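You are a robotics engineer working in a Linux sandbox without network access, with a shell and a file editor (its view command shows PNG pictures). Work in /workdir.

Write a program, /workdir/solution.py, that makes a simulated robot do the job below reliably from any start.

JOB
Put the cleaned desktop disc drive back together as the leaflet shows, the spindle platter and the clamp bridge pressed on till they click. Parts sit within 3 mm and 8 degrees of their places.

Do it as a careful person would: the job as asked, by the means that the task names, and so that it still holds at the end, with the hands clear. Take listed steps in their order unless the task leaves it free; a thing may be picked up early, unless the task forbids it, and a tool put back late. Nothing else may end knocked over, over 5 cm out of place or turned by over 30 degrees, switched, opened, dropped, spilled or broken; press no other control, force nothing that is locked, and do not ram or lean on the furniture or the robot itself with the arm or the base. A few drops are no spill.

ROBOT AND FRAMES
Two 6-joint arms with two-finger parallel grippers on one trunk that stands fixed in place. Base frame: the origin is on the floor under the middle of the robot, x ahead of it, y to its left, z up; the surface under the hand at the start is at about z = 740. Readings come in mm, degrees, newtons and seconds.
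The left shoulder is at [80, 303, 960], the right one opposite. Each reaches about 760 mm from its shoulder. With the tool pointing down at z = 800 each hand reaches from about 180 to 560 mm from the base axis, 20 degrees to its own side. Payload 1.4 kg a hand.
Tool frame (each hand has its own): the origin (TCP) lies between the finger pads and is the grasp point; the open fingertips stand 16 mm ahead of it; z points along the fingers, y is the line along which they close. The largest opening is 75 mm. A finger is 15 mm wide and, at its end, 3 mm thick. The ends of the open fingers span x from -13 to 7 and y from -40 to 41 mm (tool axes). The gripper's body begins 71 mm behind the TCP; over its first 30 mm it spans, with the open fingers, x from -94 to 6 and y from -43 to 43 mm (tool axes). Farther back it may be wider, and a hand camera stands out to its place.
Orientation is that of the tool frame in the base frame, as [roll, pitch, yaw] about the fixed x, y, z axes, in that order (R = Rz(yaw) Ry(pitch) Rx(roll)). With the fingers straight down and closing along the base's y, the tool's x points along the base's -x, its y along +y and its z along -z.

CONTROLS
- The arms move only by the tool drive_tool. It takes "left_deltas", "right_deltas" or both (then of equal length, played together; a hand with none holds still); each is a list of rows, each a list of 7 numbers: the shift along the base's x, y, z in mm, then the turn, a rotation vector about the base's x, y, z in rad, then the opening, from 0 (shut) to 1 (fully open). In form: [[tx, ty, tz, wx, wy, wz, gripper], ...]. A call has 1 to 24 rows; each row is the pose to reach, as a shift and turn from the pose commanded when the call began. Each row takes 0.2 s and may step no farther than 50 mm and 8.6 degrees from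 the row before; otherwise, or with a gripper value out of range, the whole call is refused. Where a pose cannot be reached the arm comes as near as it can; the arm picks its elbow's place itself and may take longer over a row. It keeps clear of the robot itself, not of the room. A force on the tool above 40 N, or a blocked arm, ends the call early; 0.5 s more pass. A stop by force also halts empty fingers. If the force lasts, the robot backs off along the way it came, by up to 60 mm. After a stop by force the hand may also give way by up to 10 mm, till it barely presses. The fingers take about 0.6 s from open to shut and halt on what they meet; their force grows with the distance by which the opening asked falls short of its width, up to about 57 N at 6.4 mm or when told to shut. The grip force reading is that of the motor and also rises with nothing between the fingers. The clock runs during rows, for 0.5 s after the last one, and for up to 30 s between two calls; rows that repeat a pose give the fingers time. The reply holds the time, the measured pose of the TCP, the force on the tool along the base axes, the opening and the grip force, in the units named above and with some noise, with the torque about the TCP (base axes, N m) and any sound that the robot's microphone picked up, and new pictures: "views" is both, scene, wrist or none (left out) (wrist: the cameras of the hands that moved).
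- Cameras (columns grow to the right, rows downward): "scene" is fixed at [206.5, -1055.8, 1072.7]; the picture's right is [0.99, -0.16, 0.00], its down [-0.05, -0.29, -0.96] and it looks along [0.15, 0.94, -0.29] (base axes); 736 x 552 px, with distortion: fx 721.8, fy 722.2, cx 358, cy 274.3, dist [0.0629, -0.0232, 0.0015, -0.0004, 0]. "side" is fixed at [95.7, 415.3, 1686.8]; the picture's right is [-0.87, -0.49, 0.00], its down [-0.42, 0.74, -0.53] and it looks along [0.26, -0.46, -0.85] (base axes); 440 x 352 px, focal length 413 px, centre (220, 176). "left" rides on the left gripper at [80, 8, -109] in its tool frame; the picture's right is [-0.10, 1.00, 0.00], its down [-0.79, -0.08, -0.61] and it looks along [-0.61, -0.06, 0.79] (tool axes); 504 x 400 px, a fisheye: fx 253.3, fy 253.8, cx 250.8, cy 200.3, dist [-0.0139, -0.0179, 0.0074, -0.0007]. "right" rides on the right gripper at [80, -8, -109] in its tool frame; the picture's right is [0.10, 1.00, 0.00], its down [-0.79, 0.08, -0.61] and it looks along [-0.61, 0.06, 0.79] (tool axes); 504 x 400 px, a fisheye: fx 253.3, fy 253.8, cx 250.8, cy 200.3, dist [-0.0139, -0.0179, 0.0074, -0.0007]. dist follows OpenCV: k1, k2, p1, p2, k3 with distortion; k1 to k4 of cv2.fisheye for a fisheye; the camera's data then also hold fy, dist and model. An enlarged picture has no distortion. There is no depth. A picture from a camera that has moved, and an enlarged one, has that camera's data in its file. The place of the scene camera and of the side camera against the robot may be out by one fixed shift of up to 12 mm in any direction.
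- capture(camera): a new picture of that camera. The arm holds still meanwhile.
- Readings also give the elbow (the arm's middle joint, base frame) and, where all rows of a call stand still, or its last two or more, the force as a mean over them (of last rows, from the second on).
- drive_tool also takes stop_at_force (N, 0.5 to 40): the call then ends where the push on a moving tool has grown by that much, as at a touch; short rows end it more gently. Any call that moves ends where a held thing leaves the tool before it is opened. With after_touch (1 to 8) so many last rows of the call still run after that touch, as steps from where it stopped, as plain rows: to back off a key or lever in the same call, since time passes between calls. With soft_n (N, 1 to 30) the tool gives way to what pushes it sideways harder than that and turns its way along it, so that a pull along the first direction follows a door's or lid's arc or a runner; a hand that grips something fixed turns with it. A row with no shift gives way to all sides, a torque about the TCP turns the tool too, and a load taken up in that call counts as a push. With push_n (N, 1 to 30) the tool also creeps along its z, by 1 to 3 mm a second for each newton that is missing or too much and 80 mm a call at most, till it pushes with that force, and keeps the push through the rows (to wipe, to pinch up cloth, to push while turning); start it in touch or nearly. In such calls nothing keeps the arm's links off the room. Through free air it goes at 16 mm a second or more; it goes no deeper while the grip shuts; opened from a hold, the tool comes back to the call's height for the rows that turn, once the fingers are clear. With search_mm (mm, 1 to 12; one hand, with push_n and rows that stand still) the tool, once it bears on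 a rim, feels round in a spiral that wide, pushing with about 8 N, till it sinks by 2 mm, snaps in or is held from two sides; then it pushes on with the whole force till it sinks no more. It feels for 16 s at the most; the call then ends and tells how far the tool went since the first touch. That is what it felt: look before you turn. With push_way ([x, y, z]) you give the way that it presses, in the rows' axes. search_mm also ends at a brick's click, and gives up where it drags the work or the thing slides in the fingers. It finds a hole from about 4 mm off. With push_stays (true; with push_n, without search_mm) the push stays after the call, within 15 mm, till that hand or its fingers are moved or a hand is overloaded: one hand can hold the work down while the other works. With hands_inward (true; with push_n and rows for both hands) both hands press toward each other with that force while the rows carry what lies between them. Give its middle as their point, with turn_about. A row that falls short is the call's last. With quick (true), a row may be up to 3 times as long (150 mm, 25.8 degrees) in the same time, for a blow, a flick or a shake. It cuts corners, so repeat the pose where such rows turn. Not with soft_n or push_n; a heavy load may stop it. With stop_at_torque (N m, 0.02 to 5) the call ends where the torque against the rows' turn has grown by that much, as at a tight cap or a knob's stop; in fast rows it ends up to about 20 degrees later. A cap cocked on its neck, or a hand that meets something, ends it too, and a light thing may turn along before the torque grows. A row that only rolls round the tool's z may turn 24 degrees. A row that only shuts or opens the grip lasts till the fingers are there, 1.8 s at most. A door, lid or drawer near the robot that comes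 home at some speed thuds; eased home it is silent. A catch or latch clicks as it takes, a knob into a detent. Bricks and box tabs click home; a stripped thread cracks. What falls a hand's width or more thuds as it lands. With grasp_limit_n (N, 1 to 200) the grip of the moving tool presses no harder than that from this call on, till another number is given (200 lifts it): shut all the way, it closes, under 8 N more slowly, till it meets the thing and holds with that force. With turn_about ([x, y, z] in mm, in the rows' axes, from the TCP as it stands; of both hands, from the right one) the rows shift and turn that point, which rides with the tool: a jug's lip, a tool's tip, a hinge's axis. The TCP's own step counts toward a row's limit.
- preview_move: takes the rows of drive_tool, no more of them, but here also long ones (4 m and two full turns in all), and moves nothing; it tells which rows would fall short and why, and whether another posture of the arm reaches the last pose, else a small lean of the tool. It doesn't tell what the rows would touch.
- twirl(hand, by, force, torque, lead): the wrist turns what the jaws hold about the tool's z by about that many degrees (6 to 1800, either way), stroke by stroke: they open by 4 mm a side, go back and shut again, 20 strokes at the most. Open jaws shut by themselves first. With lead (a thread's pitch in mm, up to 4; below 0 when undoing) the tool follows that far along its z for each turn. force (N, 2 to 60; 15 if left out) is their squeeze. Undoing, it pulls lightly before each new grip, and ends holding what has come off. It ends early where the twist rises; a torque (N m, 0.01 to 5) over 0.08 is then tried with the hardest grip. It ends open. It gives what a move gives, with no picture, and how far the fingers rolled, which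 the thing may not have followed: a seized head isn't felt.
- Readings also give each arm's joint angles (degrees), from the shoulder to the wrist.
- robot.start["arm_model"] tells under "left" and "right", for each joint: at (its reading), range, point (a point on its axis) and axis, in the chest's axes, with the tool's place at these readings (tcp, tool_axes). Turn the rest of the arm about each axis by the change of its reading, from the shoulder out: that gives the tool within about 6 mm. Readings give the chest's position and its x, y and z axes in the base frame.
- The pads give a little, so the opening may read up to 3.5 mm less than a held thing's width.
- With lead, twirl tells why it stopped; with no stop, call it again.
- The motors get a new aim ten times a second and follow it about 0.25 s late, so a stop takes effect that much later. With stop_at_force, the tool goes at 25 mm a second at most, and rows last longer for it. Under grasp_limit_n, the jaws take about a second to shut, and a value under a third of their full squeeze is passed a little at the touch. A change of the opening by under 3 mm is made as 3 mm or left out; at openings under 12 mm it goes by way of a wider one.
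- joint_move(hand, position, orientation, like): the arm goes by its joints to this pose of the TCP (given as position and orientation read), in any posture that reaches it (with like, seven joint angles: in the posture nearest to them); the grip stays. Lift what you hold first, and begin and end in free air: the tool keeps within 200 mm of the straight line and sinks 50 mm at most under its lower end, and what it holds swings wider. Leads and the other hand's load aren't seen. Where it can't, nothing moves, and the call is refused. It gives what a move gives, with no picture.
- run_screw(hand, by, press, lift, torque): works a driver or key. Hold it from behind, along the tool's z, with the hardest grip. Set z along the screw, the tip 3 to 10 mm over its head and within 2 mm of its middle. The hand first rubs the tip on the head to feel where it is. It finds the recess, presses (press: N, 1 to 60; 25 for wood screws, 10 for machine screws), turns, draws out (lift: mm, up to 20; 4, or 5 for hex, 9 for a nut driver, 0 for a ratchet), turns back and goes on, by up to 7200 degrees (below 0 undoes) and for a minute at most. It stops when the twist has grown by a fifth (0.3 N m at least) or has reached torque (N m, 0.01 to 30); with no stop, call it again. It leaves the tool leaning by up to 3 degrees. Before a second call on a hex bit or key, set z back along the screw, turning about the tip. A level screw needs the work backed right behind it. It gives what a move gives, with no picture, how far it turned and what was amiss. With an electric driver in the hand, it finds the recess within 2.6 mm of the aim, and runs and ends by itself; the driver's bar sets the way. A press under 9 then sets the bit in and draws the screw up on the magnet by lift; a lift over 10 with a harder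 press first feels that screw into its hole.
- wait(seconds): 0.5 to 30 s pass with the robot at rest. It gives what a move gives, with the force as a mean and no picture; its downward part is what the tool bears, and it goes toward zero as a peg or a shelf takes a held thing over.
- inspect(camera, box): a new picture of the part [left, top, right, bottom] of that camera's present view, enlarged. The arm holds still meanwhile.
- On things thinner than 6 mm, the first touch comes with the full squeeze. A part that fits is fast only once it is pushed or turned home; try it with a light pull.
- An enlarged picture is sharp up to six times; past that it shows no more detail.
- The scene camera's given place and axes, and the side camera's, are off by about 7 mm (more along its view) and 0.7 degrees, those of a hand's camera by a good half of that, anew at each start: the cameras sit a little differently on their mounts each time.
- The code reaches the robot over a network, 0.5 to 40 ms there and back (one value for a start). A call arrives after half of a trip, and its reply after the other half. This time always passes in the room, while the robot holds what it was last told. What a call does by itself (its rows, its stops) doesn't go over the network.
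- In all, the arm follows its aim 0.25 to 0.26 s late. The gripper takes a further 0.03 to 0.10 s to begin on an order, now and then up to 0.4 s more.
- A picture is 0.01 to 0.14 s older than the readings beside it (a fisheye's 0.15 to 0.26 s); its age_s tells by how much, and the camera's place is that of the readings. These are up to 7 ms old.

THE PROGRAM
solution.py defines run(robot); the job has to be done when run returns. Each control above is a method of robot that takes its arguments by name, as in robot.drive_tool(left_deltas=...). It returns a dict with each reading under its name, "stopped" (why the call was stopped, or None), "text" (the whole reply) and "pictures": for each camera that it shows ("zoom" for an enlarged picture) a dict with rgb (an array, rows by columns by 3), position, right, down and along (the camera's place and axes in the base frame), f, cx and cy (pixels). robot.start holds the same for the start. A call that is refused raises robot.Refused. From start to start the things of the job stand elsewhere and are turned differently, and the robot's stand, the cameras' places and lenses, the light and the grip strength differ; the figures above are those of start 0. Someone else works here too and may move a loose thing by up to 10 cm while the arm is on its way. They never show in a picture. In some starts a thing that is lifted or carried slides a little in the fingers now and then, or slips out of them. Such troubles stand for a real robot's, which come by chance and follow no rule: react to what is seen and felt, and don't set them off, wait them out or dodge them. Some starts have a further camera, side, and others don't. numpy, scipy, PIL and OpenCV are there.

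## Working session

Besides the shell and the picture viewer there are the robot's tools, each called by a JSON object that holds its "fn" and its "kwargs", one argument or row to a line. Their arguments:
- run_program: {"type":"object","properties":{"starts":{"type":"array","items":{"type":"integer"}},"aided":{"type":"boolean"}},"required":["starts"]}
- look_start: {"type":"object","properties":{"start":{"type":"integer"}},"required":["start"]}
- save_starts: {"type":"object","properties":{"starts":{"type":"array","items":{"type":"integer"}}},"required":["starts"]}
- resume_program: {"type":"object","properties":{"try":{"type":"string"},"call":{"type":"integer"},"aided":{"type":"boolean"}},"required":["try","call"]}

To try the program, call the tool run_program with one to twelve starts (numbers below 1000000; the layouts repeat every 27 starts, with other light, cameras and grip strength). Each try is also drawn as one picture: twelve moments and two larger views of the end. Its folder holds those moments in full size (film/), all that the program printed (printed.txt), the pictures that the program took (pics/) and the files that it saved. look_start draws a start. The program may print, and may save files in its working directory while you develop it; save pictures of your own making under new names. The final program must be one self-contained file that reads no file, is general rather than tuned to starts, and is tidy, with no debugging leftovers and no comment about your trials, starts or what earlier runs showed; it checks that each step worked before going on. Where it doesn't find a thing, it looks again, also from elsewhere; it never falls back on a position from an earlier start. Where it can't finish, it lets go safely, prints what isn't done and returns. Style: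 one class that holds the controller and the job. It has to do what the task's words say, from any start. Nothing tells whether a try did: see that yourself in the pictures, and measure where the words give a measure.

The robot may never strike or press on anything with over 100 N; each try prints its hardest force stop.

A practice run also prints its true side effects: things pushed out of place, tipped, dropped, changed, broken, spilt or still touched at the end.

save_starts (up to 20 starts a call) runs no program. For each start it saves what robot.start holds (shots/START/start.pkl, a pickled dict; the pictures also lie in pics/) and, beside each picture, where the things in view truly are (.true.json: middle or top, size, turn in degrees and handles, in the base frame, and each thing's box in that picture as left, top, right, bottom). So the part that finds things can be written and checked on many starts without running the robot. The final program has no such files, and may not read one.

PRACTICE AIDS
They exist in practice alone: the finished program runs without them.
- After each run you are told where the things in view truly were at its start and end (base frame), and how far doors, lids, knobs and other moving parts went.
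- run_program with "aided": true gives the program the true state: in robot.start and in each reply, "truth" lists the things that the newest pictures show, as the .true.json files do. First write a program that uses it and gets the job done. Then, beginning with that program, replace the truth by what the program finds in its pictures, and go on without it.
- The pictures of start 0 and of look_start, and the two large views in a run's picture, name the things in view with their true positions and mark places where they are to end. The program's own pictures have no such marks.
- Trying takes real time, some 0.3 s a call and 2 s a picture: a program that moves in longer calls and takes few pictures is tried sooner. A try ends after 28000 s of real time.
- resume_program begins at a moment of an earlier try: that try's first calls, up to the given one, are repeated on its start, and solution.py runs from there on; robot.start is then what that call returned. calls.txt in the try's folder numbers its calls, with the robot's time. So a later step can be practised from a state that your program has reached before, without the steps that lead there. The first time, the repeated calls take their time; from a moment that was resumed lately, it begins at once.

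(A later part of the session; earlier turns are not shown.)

View /workdir/view/a.png

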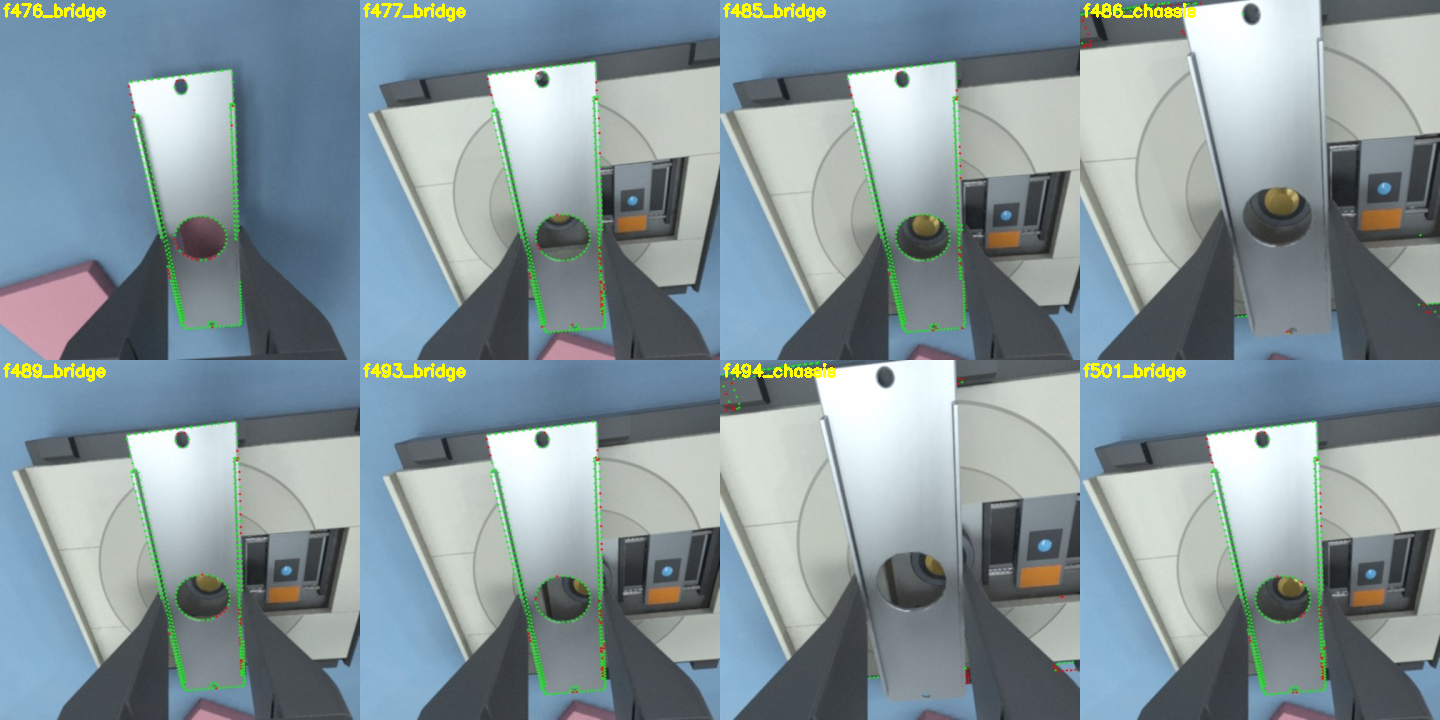

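```bash
cd /workdir && sed -n 879,935p runs/024_start12/log.txt | cut -c1-110; sed -n '1580,1610p' runs/024_start12/log.txt | cut -c1-110
```

```text
== bridge L10 w40 >(308,-88,100) [4.4] t=1063 real 1379 call 1092
   f617 l bridge m=0.99 n=285 s=1.4 [-2.8 -1.3 -1.3] [-0.1 -0.5  0.2]
   f618 l bridge m=0.98 n=315 s=1.2 [-0.   1.   0.2] [-0.  -0.1 -0.1]
   f619 l bridge m=0.90 n=310 s=0.7 [-0.1 -0.9 -0. ] [ 0.3 -0.3 -0.1]
  picked w 39.1 F 55.8 [ 1.3 -0.1 -0.4] [ 0.1 -0.5 -0. ]
   f620 l bridge m=0.84 n=339 s=0.4 [-0.  0. -0.] [ 0.  -0.1  0. ]
  bear 1 [-1.0, 0.9, 0.8] [-1.  -0.6  0.2]
   f621 l bridge m=0.85 n=301 s=1.9 [-1.7 -0.4  2.5] [ 0.5  0.5 -0. ]
== bridge R0 w40 SEAT [0.2] t=1086 real 1402 call 1109
   f622 r bridge m=0.82 n=353 s=1.9 [2.5 0.1 0.1] [ 0.3 -0.6 -0.9]
   f623 r bridge m=0.80 n=366 s=1.1 [ 0.2 -0.1 -0.1] [ 0.4 -0.2 -0.2]
   f624 r bridge m=0.80 n=348 s=0.3 [0.1 0.3 0.2] [0.2 0.  0. ]
  picked w 39.4 F 55.7 [0.5 0.  0.5] [-0.1  0.1 -0.3]
   f625 r bridge m=0.83 n=350 s=0.9 [-0.1 -0.1  0.2] [-0.5  0.2  0. ]
   f626 r chassis m=0.73 n=70 s=5.6 [ 0.3 -1.3  1. ] [ 1.4 -1.1 -1.6]
   f627 r pickup m=0.93 n=110 s=6.3 [-1.1  1.5 -2. ] [-1.4  0.6  1.2]
   f628 r loader m=0.87 n=297 s=9.5 [ 0.4  2.1 -1.5] [-0.8  1.   1.4]
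   f629 r bridge m=0.83 n=344 s=0.5 [-0.1 -0.   0.1] [-0.3  0.1 -0. ]
   f630 r chassis m=0.51 n=39 s=6.7 [-1.9 -0.8 -0.9] [-0.6 -0.9  1.6] REJECT
   f631 r pickup m=0.94 n=125 s=2.2 [-1.8  0.4 -2.1] [-0.   0.3  0.5]
   f632 r loader m=0.84 n=291 s=1.0 [ 0.3 -0.1  0.5] [-0.1  0.1  0.1]
  offset [ 0.1  0.3 13.   0.   0.  -0.2] [-0.5, -0.1, -1.1]
   f633 r bridge m=0.85 n=345 s=0.5 [-0.1 -0.   0.1] [-0.2  0.1  0. ]
   f634 r chassis m=0.65 n=52 s=10.9 [ 1.1 -4.5 -2.5] [-0.5  1.6 -1.7] REJECT
   f635 r pickup m=0.93 n=109 s=1.8 [-1.   0.6 -1.8] [-0.3  0.5  0.3]
   f636 r loader m=0.82 n=290 s=0.4 [-0.   0.1 -0. ] [-0.1  0.   0. ]
  offset [-0.9  0.3  5.  -0.2  0.  -0. ] [1.3, 0.8, 1.8]
   f637 r bridge m=0.83 n=345 s=0.5 [-0.1 -0.   0.1] [-0.2  0.1 -0. ]
   f638 r chassis m=0.48 n=21 s=8.9 [ 1.2 -1.5 -0. ] [-2.  -1.9 -0.4] REJECT
   f639 r pickup m=0.95 n=105 s=1.2 [-0.1  0.5 -0.9] [0.  0.3 0.2]
   f640 r loader m=0.84 n=310 s=1.4 [ 0.4 -0.1  0.8] [-0.  -0.2 -0. ]
  offset [ 0.1 -0.7 10.1  0.1 -0.2 -0.2] [0.1, 0.1, -1.1]
   f641 r bridge m=0.85 n=345 s=0.6 [-0.1 -0.1  0.1] [-0.3  0.1 -0. ]
   f642 r chassis m=0.67 n=68 s=10.9 [ 0.  -1.9 -1.4] [ 1.9  1.8 -1.2] REJECT
   f643 r pickup m=0.92 n=122 s=2.0 [-1.6  0.4 -1.7] [ 0.  -0.2 -0. ]
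   f644 r loader m=0.82 n=298 s=0.6 [ 0.1 -0.  -0.1] [ 0.1  0.  -0. ]
  offset [-1.  -0.   5.  -0.1  0.1  0.1] [2.0, 1.0, 1.7]
   f645 r bridge m=0.84 n=344 s=0.6 [-0.1 -0.1  0.1] [-0.3  0.1  0. ]
   f646 r chassis m=0.56 n=47 s=5.2 [-0.4 -1.1  0.7] [ 0.3 -1.4  0.4] REJECT
   f647 r pickup m=0.95 n=106 s=1.1 [-0.7 -0.1 -0.7] [-0.   0.3  0.2]
   f648 r loader m=0.85 n=306 s=0.9 [ 0.2 -0.1  0.4] [-0.  -0.1  0.1]
  offset [ 0.1 -0.  13.5 -0.2 -0.5 -0. ] [1.1, 0.5, -1.0]
   f649 r bridge m=0.84 n=346 s=0.4 [-0.1 -0.   0.1] [-0.2  0.1  0. ]
   f650 r chassis m=0.60 n=47 s=8.3 [ 1.8 -1.  -0.7] [ 1.   0.7 -1.8] REJECT
   f651 r pickup m=0.93 n=107 s=1.2 [-0.4  0.2 -1.2] [-0.1  0.2  0.1]
   f652 r loader m=0.83 n=290 s=0.8 [-0.  -0.1 -0.1] [ 0.1 -0.1 -0.1]
  offset [-1.2 -0.2  5.  -0.1  0.2  0.2] [-1.8, -0.9, 0.9]
   f653 r bridge m=0.83 n=344 s=0.5 [-0.1 -0.   0.1] [-0.2  0.1  0. ]
   f654 r chassis m=0.51 n=43 s=9.5 [-2.2  2.3 -1.7] [-0.9 -0.1  1.8] REJECT
   f655 r pickup m=0.95 n=106 s=1.1 [-0.5  0.5 -0.3] [-0.   0.3  0.1]
   f656 r loader m=0.84 n=310 s=1.3 [ 0.2 -0.2  0.6] [-0.  -0.  -0.1]
  offset [ 0.5  1.6  8.4 -0.1  0.2  0. ] [0.9, 0.8, -0.4]
   f657 r bridge m=0.83 n=343 s=0.4 [-0.1 -0.   0.1] [-0.2 -0.   0. ]
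   f658 r chassis m=0.53 n=60 s=5.4 [-0.1 -0.1  0.1] [ 0.2 -1.6  0.5] REJECT
   f659 r pickup m=0.91 n=108 s=2.1 [-0.2  0.9 -1.2] [-0.1  0.1  0.1]
   f660 r loader m=0.83 n=297 s=1.2 [-0.3  0.2 -0.4] [ 0. -0. -0.]
  offset [ 1.4  0.9  7.4 -0.2 -0.1  0.3] [0.2, 0.5, 3.8]
   f1161 r chassis m=0.41 n=24 s=2.1 [-0.3  0.5 -1. ] [-0.2 -0.1  0.2] REJECT
   f1162 r pickup m=0.91 n=108 s=1.3 [ 0.2  0.5 -0.7] [0.1 0.1 0.1]
   f1163 r loader m=0.86 n=341 s=1.2 [ 0.1  0.2 -0.1] [-0.1 -0.1  0.1]
  offset [-1.7  1.4  4.5  0.3  0.4 -0. ] [-0.3, 0.1, 3.3]
  bear 3.5 [-1.5, -0.1, 3.3] [-0.3 -0.  -0.2]
  bear 8 [0.5, 2.5, 9.2] [ 0.1 -0.3 -1. ]
  bear 11 [-2.0, -0.1, 10.0] [ 0.  -0.4 -1.8]
  bear 14 [0.0, 1.8, 14.2] [-0.1 -0.5 -2.5]
  bear 17 [-1.1, -0.3, 15.3] [-0.  -0.5 -3.2]
  bear 20 [-1.4, 0.4, 19.0] [-0.4 -0.7 -3.4]
   ! None ['heard: snap']
  bear 23 [1.6, 0.9, 21.7] [-0.4 -0.8 -4.9]
  bear 1 [-2.4, -0.9, -0.6] [ 0.7 -1.   3.7]
   f1164 r chassis m=0.85 n=32 s=3.0 [ 0.2 -1.6  1. ] [ 0.2 -0.8  0.2]
   f1165 r pickup m=0.92 n=139 s=3.8 [-0.5  0.9  0.1] [-0.3  0.6 -0.1]
   f1166 r loader m=0.83 n=367 s=3.6 [-0.8  0.3 -0.4] [-0.1  0.1 -0.3]
   f1167 r bridge m=0.94 n=227 s=1.4 [ 1.3 -0.4  0.1] [-1.1  0.   0.1]
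  seated bridge [-1.8  0.8  3.1 -0.4  0.4 -0.5]
f1167 Setback: the bridge does not sit in its place.
f1167 Not fitted: bridge, clamp.
moves 50 plunges 99 real 2604
```

```bash
cd /workdir && wc -l src/*.py dev/*.py | tail -80
```

```text
   211 src/a_geom.py
   172 src/b_parts.py
   195 src/c_fit.py
   174 src/d_arm.py
   116 src/e_space.py
    83 src/e_spot.py
   217 src/f_core.py
    89 src/g_move.py
   135 src/h_find.py
   150 src/i_plan.py
   148 src/j_handle.py
    93 src/k_job.py
    15 dev/arm1.py
    39 dev/arm2.py
    46 dev/base.py
     4 dev/build.py
    39 dev/cal2.py
    19 dev/cal3.py
    23 dev/cal4.py
    21 dev/cal5.py
    40 dev/calib.py
    28 dev/camerr.py
    21 dev/close.py
    73 dev/debug.py
    30 dev/e1.py
    30 dev/e2.py
    33 dev/e3.py
     5 dev/env.py
    12 dev/fr.py
    11 dev/h1.py
    13 dev/h2.py
    43 dev/h3.py
    10 dev/id1.py
    13 dev/id2.py
    24 dev/id3.py
    16 dev/id4.py
    32 dev/kin.py
    24 dev/lay.py
     9 dev/models0.py
    16 dev/montage.py
     6 dev/off.py
     8 dev/p1.py
    24 dev/p2.py
    16 dev/plot.py
    65 dev/pmodels.py
    13 dev/r1.py
    28 dev/s1.py
     7 dev/s2.py
    14 dev/s3.py
     4 dev/sub.py
    11 dev/t1.py
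    14 dev/t2.py
     9 dev/t3.py
    10 dev/t4.py
    10 dev/t5.py
    41 dev/tri.py
     7 dev/truth.py
    32 dev/vis.py
    31 dev/x1.py
    16 dev/x2.py
    62 dev/x3.py
    30 dev/x4.py
    30 dev/x5.py
    26 dev/x6.py
     9 dev/x7.py
     6 dev/x8.py
    29 dev/x9.py
  3030 total
```

```bash
cd /workdir && cat src/a_geom.py src/b_parts.py
```

```text
import contextlib
import functools
import itertools
from types import SimpleNamespace as Record

import cv2
import numpy as np
from scipy import ndimage
from scipy.linalg import block_diag
from scipy.spatial.transform import Rotation


# ---------------------------------------------------------------- rigid poses

def rotation(vector):
    return cv2.Rodrigues(np.asarray(vector, float))[0]


def rotation_vector(matrix):
    if np.trace(matrix) > 2.999:
        skew = matrix - matrix.T
        return np.array([skew[2, 1], skew[0, 2], skew[1, 0]]) / 2
    return Rotation.from_matrix(matrix).as_rotvec()


def pose(position=(0, 0, 0), axes=None, yaw=0.0):
    """4x4 pose from a position and either its axes or a yaw in degrees."""
    matrix = np.eye(4)
    matrix[:3, :3] = rotation([0, 0, np.radians(yaw)]) if axes is None else axes
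    matrix[:3, 3] = position
    return matrix


def inverse(matrix):
    return pose(-matrix[:3, :3].T @ matrix[:3, 3], matrix[:3, :3].T)


def apply(matrix, points):
    return np.asarray(points, float) @ matrix[:3, :3].T + matrix[:3, 3]


def nudged(matrix, step):
    """The pose shifted and turned by a 6-vector given in its own axes."""
    return matrix @ pose(step[:3], rotation(step[3:]))


def step_between(first, second):
    relative = inverse(first) @ second
    return np.r_[relative[:3, 3], rotation_vector(relative[:3, :3])]


def shifted(matrix, shift):
    return pose(matrix[:3, 3] + shift, matrix[:3, :3])


def yaw_of(matrix):
    return np.degrees(np.arctan2(matrix[1, 0], matrix[0, 0]))


def tilt_of(matrix):
    return np.degrees(np.arccos(np.clip(matrix[2, 2], -1, 1)))


def unit(vectors):
    return vectors / (np.linalg.norm(vectors, axis=-1, keepdims=True) + 1e-12)


def spread(shift, turn):
    """Pose covariance from standard deviations in mm and degrees."""
    return np.diag(np.r_[np.ones(3) * shift, np.ones(3) * np.radians(turn)] ** 2)


# ---------------------------------------------------------------- solid models

BLOCK_EDGES = np.array([(0, 1), (1, 2), (2, 3), (3, 0), (4, 5), (5, 6), (6, 7), (7, 4),
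                        (0, 4), (1, 5), (2, 6), (3, 7)])
BLOCK_FACES = np.array([(0, 3, 2), (4, 5, 6), (0, 1, 5), (1, 2, 6), (2, 3, 7), (3, 0, 4)])


def block(x, y, z, colour, top_x=None, top_y=None, frame=np.eye(4), edges=True):
    """A box, tapered where its top face has a span of its own."""
    def face(xs, ys, height):
        (x0, x1), (y0, y1) = sorted(xs), sorted(ys)
        return [(x0, y0, height), (x1, y0, height), (x1, y1, height), (x0, y1, height)]
    corners = face(x, y, z[0]) + face(top_x or x, top_y or y, z[1])
    return Record(corners=apply(frame, corners), colour=colour, edges=edges)


def cone(centre, z, radius, colour, top=None, edges=True):
    """An upright cylinder, or a cone where its top has a radius of its own."""
    shape = (*centre, *z, radius, radius if top is None else top)
    return Record(shape=shape, colour=colour, edges=edges)


def disc(centre, z, radius, colour):
    """A painted circle or the mouth of a hole."""
    return cone(centre, (z - 0.02, z + 0.02), radius, colour)


def model(*solids, grain=0.0, window=None, stretch=np.eye(3)):
    """Solids made ready for ray casting.

    grain: the pitch of any teeth on their edges; window: the corners of a cut through the round ones;
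    stretch: a matrix that deforms them all.
    """
    blocks = [s for s in solids if hasattr(s, 'corners')]
    cones = [s for s in solids if hasattr(s, 'shape')]
    corners = np.array([s.corners for s in blocks]).reshape(-1, 8, 3)
    a, b, c = (corners[:, BLOCK_FACES[:, i]] for i in range(3))
    normals = unit(np.cross(b - a, c - b))
    shapes = np.array([s.shape for s in cones], float).reshape(-1, 6)
    points = [corners.reshape(-1, 3)]
    for x, y, z0, z1, r0, r1 in shapes:
        points.append([(x + r * np.cos(t), y + r * np.sin(t), z)
                       for z, r in ((z0, r0), (z1, r1)) for t in np.arange(12) * np.pi / 6])
    points = np.vstack(points)
    low, high = points.min(0), points.max(0)
    return Record(
        normals=normals, offsets=(normals * a).sum(-1), shapes=shapes, points=points, grain=grain, window=window,
        stretch=stretch, shrink=np.linalg.inv(stretch),
        colours=np.array([s.colour for s in blocks + cones], float),
        segments=corners[[s.edges for s in blocks]][:, BLOCK_EDGES].reshape(-1, 2, 3),
        outlined=shapes[[s.edges for s in cones]], low=low, high=high, centre=(low + high) / 2,
        radius=np.linalg.norm(points - (low + high) / 2, axis=1).max())


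def cast_on_model(body, origin, rays):
    """Distance, solid and surface normal where unit rays first meet a model."""
    origin, rays = body.shrink @ origin, rays @ body.shrink.T
    index, distances = np.arange(len(rays)), []
    with np.errstate(divide='ignore', invalid='ignore'):
        if len(body.normals):
            slope = (body.normals.reshape(-1, 3) @ rays.T).reshape(-1, 6, len(rays))
            reach = (body.offsets - body.normals @ origin)[:, :, None] / slope
            entry = np.where(slope < 0, reach, -np.inf)
            enter, leave = entry.max(1), np.where(slope >= 0, reach, np.inf).min(1)
            distances.append(np.where((enter < leave) & (enter > 0), enter, np.inf))
        if len(body.shapes):
            x, y, z0, z1, r0, r1 = body.shapes.T[:, :, None]
            taper = (r1 - r0) / (z1 - z0)
            ox, oy, radius = origin[0] - x, origin[1] - y, r0 + taper * (origin[2] - z0)
            a = rays[:, 0] ** 2 + rays[:, 1] ** 2 - (taper * rays[:, 2]) ** 2
            b = ox * rays[:, 0] + oy * rays[:, 1] - radius * taper * rays[:, 2]
            c = ox ** 2 + oy ** 2 - radius ** 2
            ta, tb = (z0 - origin[2]) / rays[:, 2], (z1 - origin[2]) / rays[:, 2]
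            near, far = np.minimum(ta, tb), np.maximum(ta, tb)
            on_cap = (a * near + 2 * b) * near + c <= 0
            side = (-b - np.sqrt(b * b - a * c)) / a
            hit = np.where(on_cap, near, np.where((side > near) & (side < far), side, np.inf))
            if body.window:
                spots = origin[:2] + hit[..., None] * rays[:, :2]
                hit[((spots > body.window[0]) & (spots < body.window[1])).all(2)] = np.inf
            distances.append(np.where(hit > 0, hit, np.inf))
    distances = np.vstack(distances)
    solid = distances.argmin(0)
    distance = distances[solid, index]
    normals = np.zeros((len(rays), 3))
    on_block = (solid < len(body.normals)) & np.isfinite(distance)
    if on_block.any():
        k = solid[on_block]
        normals[on_block] = body.normals[k, entry[k, :, index[on_block]].argmax(1)]
    on_cone = (solid >= len(body.normals)) & np.isfinite(distance)
    if on_cone.any():
        k = solid[on_cone] - len(body.normals)
        outward = unit((origin + rays[on_cone] * distance[on_cone, None])[:, :2] - body.shapes[k, :2])
        normals[on_cone] = np.where(on_cap[k, index[on_cone], None],
                                    -np.sign(rays[on_cone, 2:]) * [0, 0, 1],
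                                    unit(np.c_[outward, -taper[k, 0]]))
    return distance, solid, normals


def cast(scene, rays):
    """Distance, log colour and owner seen along rays; scene = [(model, pose in the camera)]."""
    distance = np.full(len(rays), np.inf)
    colour = np.tile(np.array(TABLE_BLUE, float), (len(rays), 1))
    owner = np.full(len(rays), -1)
    for number, (body, place) in enumerate(scene):
        centre = apply(place, body.centre)
        near = np.flatnonzero(centre @ centre - (rays @ centre) ** 2 < (body.radius + 1) ** 2)
        if len(near):
            found, solid, normals = cast_on_model(body, inverse(place)[:3, 3], rays[near] @ place[:3, :3])
            front = found < distance[near]
            shade = 0.6 + 0.4 * np.abs(normals[front, 2:])
            distance[near[front]] = found[front]
            colour[near[front]] = body.colours[solid[front]] * shade
            owner[near[front]] = number
    return distance, np.log(colour + DARK_LEVEL), owner


def outline(body, eye, spacing):
    """Points and tangents on every edge and silhouette line of a model seen from eye."""
    eye, segments, points, tangents = body.shrink @ eye, [body.segments], [], []
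    for x, y, z0, z1, r0, r1 in body.outlined:
        for z, r in ((z1, r1), (z0, r0))[:1 + (z1 - z0 > 0.1)]:
            count = int(max(2 * np.pi * r / spacing, 4 * r ** 0.5))
            angle = (np.arange(count) + 0.5) * 2 * np.pi / max(count, 1)
            points.append(np.c_[x + r * np.cos(angle), y + r * np.sin(angle), np.full(count, z)])
            tangents.append(np.c_[-np.sin(angle), np.cos(angle), np.zeros(count)])
        ratio = (r0 + (r1 - r0) / (z1 - z0) * (eye[2] - z0)) / (np.hypot(eye[0] - x, eye[1] - y) + 1e-9)
        if z1 - z0 > 0.5 and abs(ratio) < 1:
            for angle in np.arctan2(eye[1] - y, eye[0] - x) + np.arccos(ratio) * np.array([-1, 1]):
                segments.append([[(x + r * np.cos(angle), y + r * np.sin(angle), z)
                                  for z, r in ((z0, r0), (z1, r1))]])
    segments = np.vstack(segments)
    run = segments[:, 1] - segments[:, 0]
    counts = np.floor(np.linalg.norm(run, axis=1) / spacing + 0.63).astype(int)
    which = np.repeat(np.arange(len(run)), counts)
    along = (np.arange(len(which)) - np.repeat(np.cumsum(counts) - counts, counts) + 0.5) / counts[which]
    points.append(segments[which, 0] + run[which] * along[:, None])
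    tangents.append(unit(run[which]))
    return np.vstack(points) @ body.stretch.T, np.vstack(tangents) @ body.stretch.T


# ---------------------------------------------------------------- the drive's parts
# Lengths are in mm. Each model stands on its origin; the chassis has its gears towards -y.

TABLE_Z = 740.0
TABLE_BLUE, PINK = (85, 120, 150), (165, 100, 112)
BLACK, DARK, HOLE = (42, 42, 43), (56, 56, 57), (40, 52, 64)
GREY, STEEL, WHITE, BEIGE = (105, 110, 114), (150, 153, 156), (200, 204, 195), (172, 172, 152)
RED, ORANGE, YELLOW, GOLD = (175, 50, 48), (195, 105, 35), (195, 165, 40), (175, 140, 60)
GREEN, BLUE, LENS = (45, 105, 62), (35, 75, 150), (70, 150, 205)

POSTS = [(x, y) for y in (62, -22) for x in (-38, 38)]
GEARS = {'yellow gear': (24, 14, YELLOW), 'red gear': (-2, 10, RED), 'white gear': (-32, 18, WHITE)}
GEAR_ROW, SPINDLE_ROW = -58.1, -8


def dim(colour, share):
    return tuple(share * np.array(colour))


def pin(centre, foot, shoulder, tip, radius, colour):
    return [cone(centre, (foot, shoulder), radius, colour),
            cone(centre, (shoulder, tip), radius, colour, top=0.3 * radius)]


def chassis_model():
    solids = [block((-73, 73), (-85, 85), (0.6, 3), STEEL),
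              block((-58.2, 58.2), (-85, -82.2), (3, 25.6), BLACK),
              block((-73, 73), (82, 85), (3, 30.7), BLACK),
              block((-73, 73), (82, 85), (30.7, 33.6), BLACK, top_y=(84.8, 85))]
    for side in (-1, 1):
        solids.append(block((side * 58.2, side * 73), (-85, 82), (3, 26.4), BLACK))
        for span, top in (((-76.1, -62.1), 33.7), ((-28.1, 12), 36.6), ((60, 76), 33.7)):
            solids += [block((side * 65.1, side * 73), span, (26.4, top - 3.5), BLACK),
                       block((side * 65.1, side * 73), span, (top - 3.5, top), BLACK,
                             top_x=(side * 66.8, side * 73))]
        solids += pin((side * 69.5, SPINDLE_ROW), 36.6, 40.6, 43.8, 1.7, STEEL)
        solids.append(block((side * 12, side * 24), (-8, 46), (3, 3.3), DARK))
        solids += pin((side * 20, 40), 3.3, 7.6, 11.4, 1.7, BLACK)
    for post in POSTS:
        solids += [cone(post, (3, 3.6), 5.45, BLACK)] + pin(post, 3.6, 16.4, 21.3, 2.5, BLACK)
    for x, radius, colour in GEARS.values():
        centre = (x, GEAR_ROW)
        solids += [disc(centre, 3.02, 0.91 * radius, colour), cone(centre, (3, 3.6), 4.9, BLACK)]
        solids += pin(centre, 3.6, 17.7, 21.8, 2.0, GREY)
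    return model(*solids)


def board_model():
    solids = [block((-26.8, 26.8), (-29.8, 29.8), (0, 1.6), GREEN), block((-13, 13), (-8, 6), (1.6, 8), WHITE),
              block((-9, 9), (14.1, 24.9), (1.6, 3), BLACK), block((-8, 8), (-26, -12), (1.6, 3), BLACK)]
    for x in (-20, 20):
        solids += [disc((x, 20), 1.8, 4.5, WHITE), disc((x, 20), 1.83, 2.3, HOLE)]
    return model(*solids)


def damper_model():
    return model(cone((0, 0), (0.2, 3.1), 6.5, BLUE), cone((0, 0), (3.1, 5.9), 5.5, BLUE, edges=False),
                 cone((0, 0), (5.9, 8.7), 6.5, BLUE), disc((0, 0), 9, 2.93, dim(BLUE, 0.3)))


def gear_model(radius, colour):
    teeth = np.add(dim(colour, 0.5), dim(TABLE_BLUE, 0.4))
    return model(cone((0, 0), (0, 5), radius + 1.55, teeth), disc((0, 0), 5, radius + 0.1, colour),
                 cone((0, 0), (5, 14.7), 6.5, colour), disc((0, 0), 15, 2.35, dim(colour, 0.25)), grain=3.3)


def deck_model():
    solids = [block((-47.8, 47.8), (-50.8, 50.8), (0.6, 1.2), STEEL),
              cone((0, -27), (1.2, 8.75), 13, dim(STEEL, 0.75)), *pin((0, -27), 8.75, 14.3, 16.2, 1.5, STEEL),
              block((-14, 14), (-4, 40), (1.2, 1.4), DARK),
              block((-22, 22), (-7.9, -5), (1.2, 6.55), BLACK), block((-22, 22), (41.1, 44), (1.2, 6.55), BLACK)]
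    solids += [disc((x, y - 19), 1.2, 3.26, HOLE) for x, y in POSTS]
    solids += [block((x - 1.4, x + 1.4), (-5, 41.1), (3, 5.6), STEEL, edges=False) for x in (-17, 17)]
    return model(*solids)


def platter_model():
    return model(cone((0, 0), (0, 7), 14, dim(BLACK, 0.8), edges=False), disc((0, 0), 0.1, 14, dim(BLACK, 0.8)),
                 disc((0, 0), 7.2, 13.64, dim(GREY, 0.8)), disc((0, 0), 7.25, 10.45, BLACK),
                 cone((0, 0), (8.4, 11), 7.33, GOLD, top=5))


def pickup_model():
    return model(block((-22, 22), (-11, 11), (3.6, 8.6), GREY),
                 block((-13.5, 13.5), (-10.9, 10.9), (0, 3.6), GREY, top_x=(-15, 15), edges=False),
                 block((-7.05, 7.05), (-7.05, 7.05), (8.6, 9.55), BLACK), disc((0, 0), 9.7, 2.83, LENS),
                 block((11.1, 21.7), (-9.1, 9.1), (8.6, 9.1), ORANGE))


def loader_model():
    plate, (left, right), (front, rear) = (7.4, 13), (-25.8, 25.8), (-29.35, 68.05)
    rings = [disc((0, -3.5), 13 + 0.03 * layer, radius, dim(BEIGE, shade))
             for layer, (radius, shade) in enumerate([(61.4, 0.7), (60.5, 0.93), (41.1, 0.75), (40.5, 0.93)])]
    return model(block((-63.85, 63.85), (-84.35, -81.05), (0.8, 18.9), BEIGE),
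                 block((left, right), (-81.05, front), plate, BEIGE), block((left, right), (rear, 85), plate, BEIGE),
                 block((-64, left), (-81.05, 85), plate, BEIGE), block((right, 64), (-81.05, 85), plate, BEIGE),
                 *rings, window=((left, front), (right, rear)))


def bridge_model():
    solids = [block((-73, 73), (-20, 20), (1.2, 1.5), STEEL), disc((0, 0), 1.5, 13.95, dim(PINK, 0.8))]
    for side in (-1, 1):
        solids += [block((-61.9, 61.9), (side * 18.55, side * 20), (1.5, 7.25), STEEL),
                   disc((side * 69.45, 0), 1.5, 2.4, HOLE)]
    return model(*solids)


def clamp_model():
    return model(cone((0, 0), (0, 3.6), 11, GREY, top=13, edges=False), cone((0, 0), (3.6, 11.1), 16.5, ORANGE),
                 cone((0, 0), (11.1, 12.1), 16.5, ORANGE, top=15.7), disc((0, 0), 12.1, 6, dim(STEEL, 0.85)))


def gripper_model(opening):
    """The fingers and their carriage in the tool's frame."""
    solids = [block((-94, 6.5), (-43, 43), (-101, -56), DARK, edges=False)]
    sections = [(16, -5.7, 2.9), (-10, -24.4, 7.4), (-30, -38.8, 15.4), (-56, -94, 22)]
    for side, ((z1, x1, t1), (z0, x0, t0)) in itertools.product((-1, 1), zip(sections, sections[1:])):
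        inner = side * opening / 2
        solids.append(block((x0, 6.5), (inner, inner + side * t0), (z0, z1), DARK,
                            top_x=(x1, 6.5), top_y=(inner, inner + side * t1), edges=z0 > -50))
    return model(*solids)


def grip(point, across, width, cost=0.0):
    """Where the fingertips reach down to, the yaw of their closing line and the width they meet."""
    return Record(point=np.array(point, float), across=across, width=width, cost=cost)


def kind(name, body, grips, seats, entry=0, turns=(0,), pinch=75, rest=0, slant=0.3, base='chassis',
         clicks=False, match=0.7):
    """A kind of part.

    seats: its places on the base part; entry: the height over a seat at which it is still free;
    turns: the yaws at which it looks the same, None if round; rest: the height of its pad, if any;
    slant: how far from level it may lie.
    """
    return Record(name=name, body=body, grips=grips, seats=[pose(seat) for seat in seats], entry=entry,
                  turns=turns, pinch=pinch, rest=rest, slant=slant, base=base, clicks=clicks, match=match,
                  lie=spread((0, 0, 5 if rest else 0.3), (slant, slant, 0)))


def drive_parts():
    """The chassis and then the kinds of part in the leaflet's order."""
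    walls = [grip((x, y, 11), 0, 14.8, cost=abs(y) / 60) for x in (-65.6, 65.6) for y in (-42, 0, 36)]
    walls += [grip((0, y, 11), 90, 3, cost=1.0) for y in (-83.6, 83.5)]
    motor = [grip((0, -27, 2.4), across, 26, cost=0.3 * bool(across)) for across in (0, 25, -25, 50, -50)]
    frame = [grip((x, 18, 2.4), 90, 52, cost=0.5 + abs(x) / 50) for x in (0, -14, 14)]
    strips = [grip((x, y, 8.6), 0, 38.2, cost=0.4) for x in (-44.9, 44.9) for y in (-15, 36)]
    gears = [kind(name, gear_model(radius, colour), [grip((0, 0, 6.8), 0, 13)], [(x, GEAR_ROW, 3.6)],
                  entry=18.2, turns=None, match=0.5) for name, (x, radius, colour) in GEARS.items()]
    return [
        kind('chassis', chassis_model(), walls, []),
        kind('board', board_model(), [grip((0, -1, 2.8), 0, 26), grip((0, -1, 3.6), 90, 14, cost=0.3)],
             [(0, 20, 3.3)], entry=8.1, rest=9, slant=1.5),
        kind('damper', damper_model(), [grip((0, 0, 2.5), 0, 13)], [(x, y, 3.6) for x, y in POSTS],
             entry=17.7, turns=None, pinch=2, match=0.55),
        *gears,
        kind('deck', deck_model(), motor + frame + [grip((0, -6.5, 2.4), 0, 44, cost=0.8)],
             [(0, 19, 12.6)], entry=8.7, rest=4, slant=5),
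        kind('platter', platter_model(), [grip((0, 0, 2.2), 0, 28)], [(0, -27, 9.5)],
             entry=6.7, turns=None, base='deck', clicks=True),
        kind('pickup', pickup_model(), [grip((0, 0, 2.5), 90, 22), grip((0, 0, 4.4), 0, 44, cost=0.5)],
             [(0, 18.2, 2.1)], entry=4, base='deck'),
        kind('loader', loader_model(), [grip((0, -56.85, 8.6), 90, 55), grip((0, 76.5, 8.6), 90, 17, cost=0.6), *strips],
             [(0, -4.3, 19.3)], entry=10.5, rest=7, slant=1.5),
        kind('bridge', bridge_model(), [grip((x, 0, 1.5), 90, 40, cost=abs(x) / 25) for x in (0, -25, 25)],
             [(0, SPINDLE_ROW, 36.6)], entry=7.2, turns=(0, 180), rest=9, slant=1.5, clicks=True),
        kind('clamp', clamp_model(), [grip((0, 0, 5.5), 0, 33)], [(0, 0, -2.1)],
             entry=6, turns=None, base='bridge'),
    ]
```

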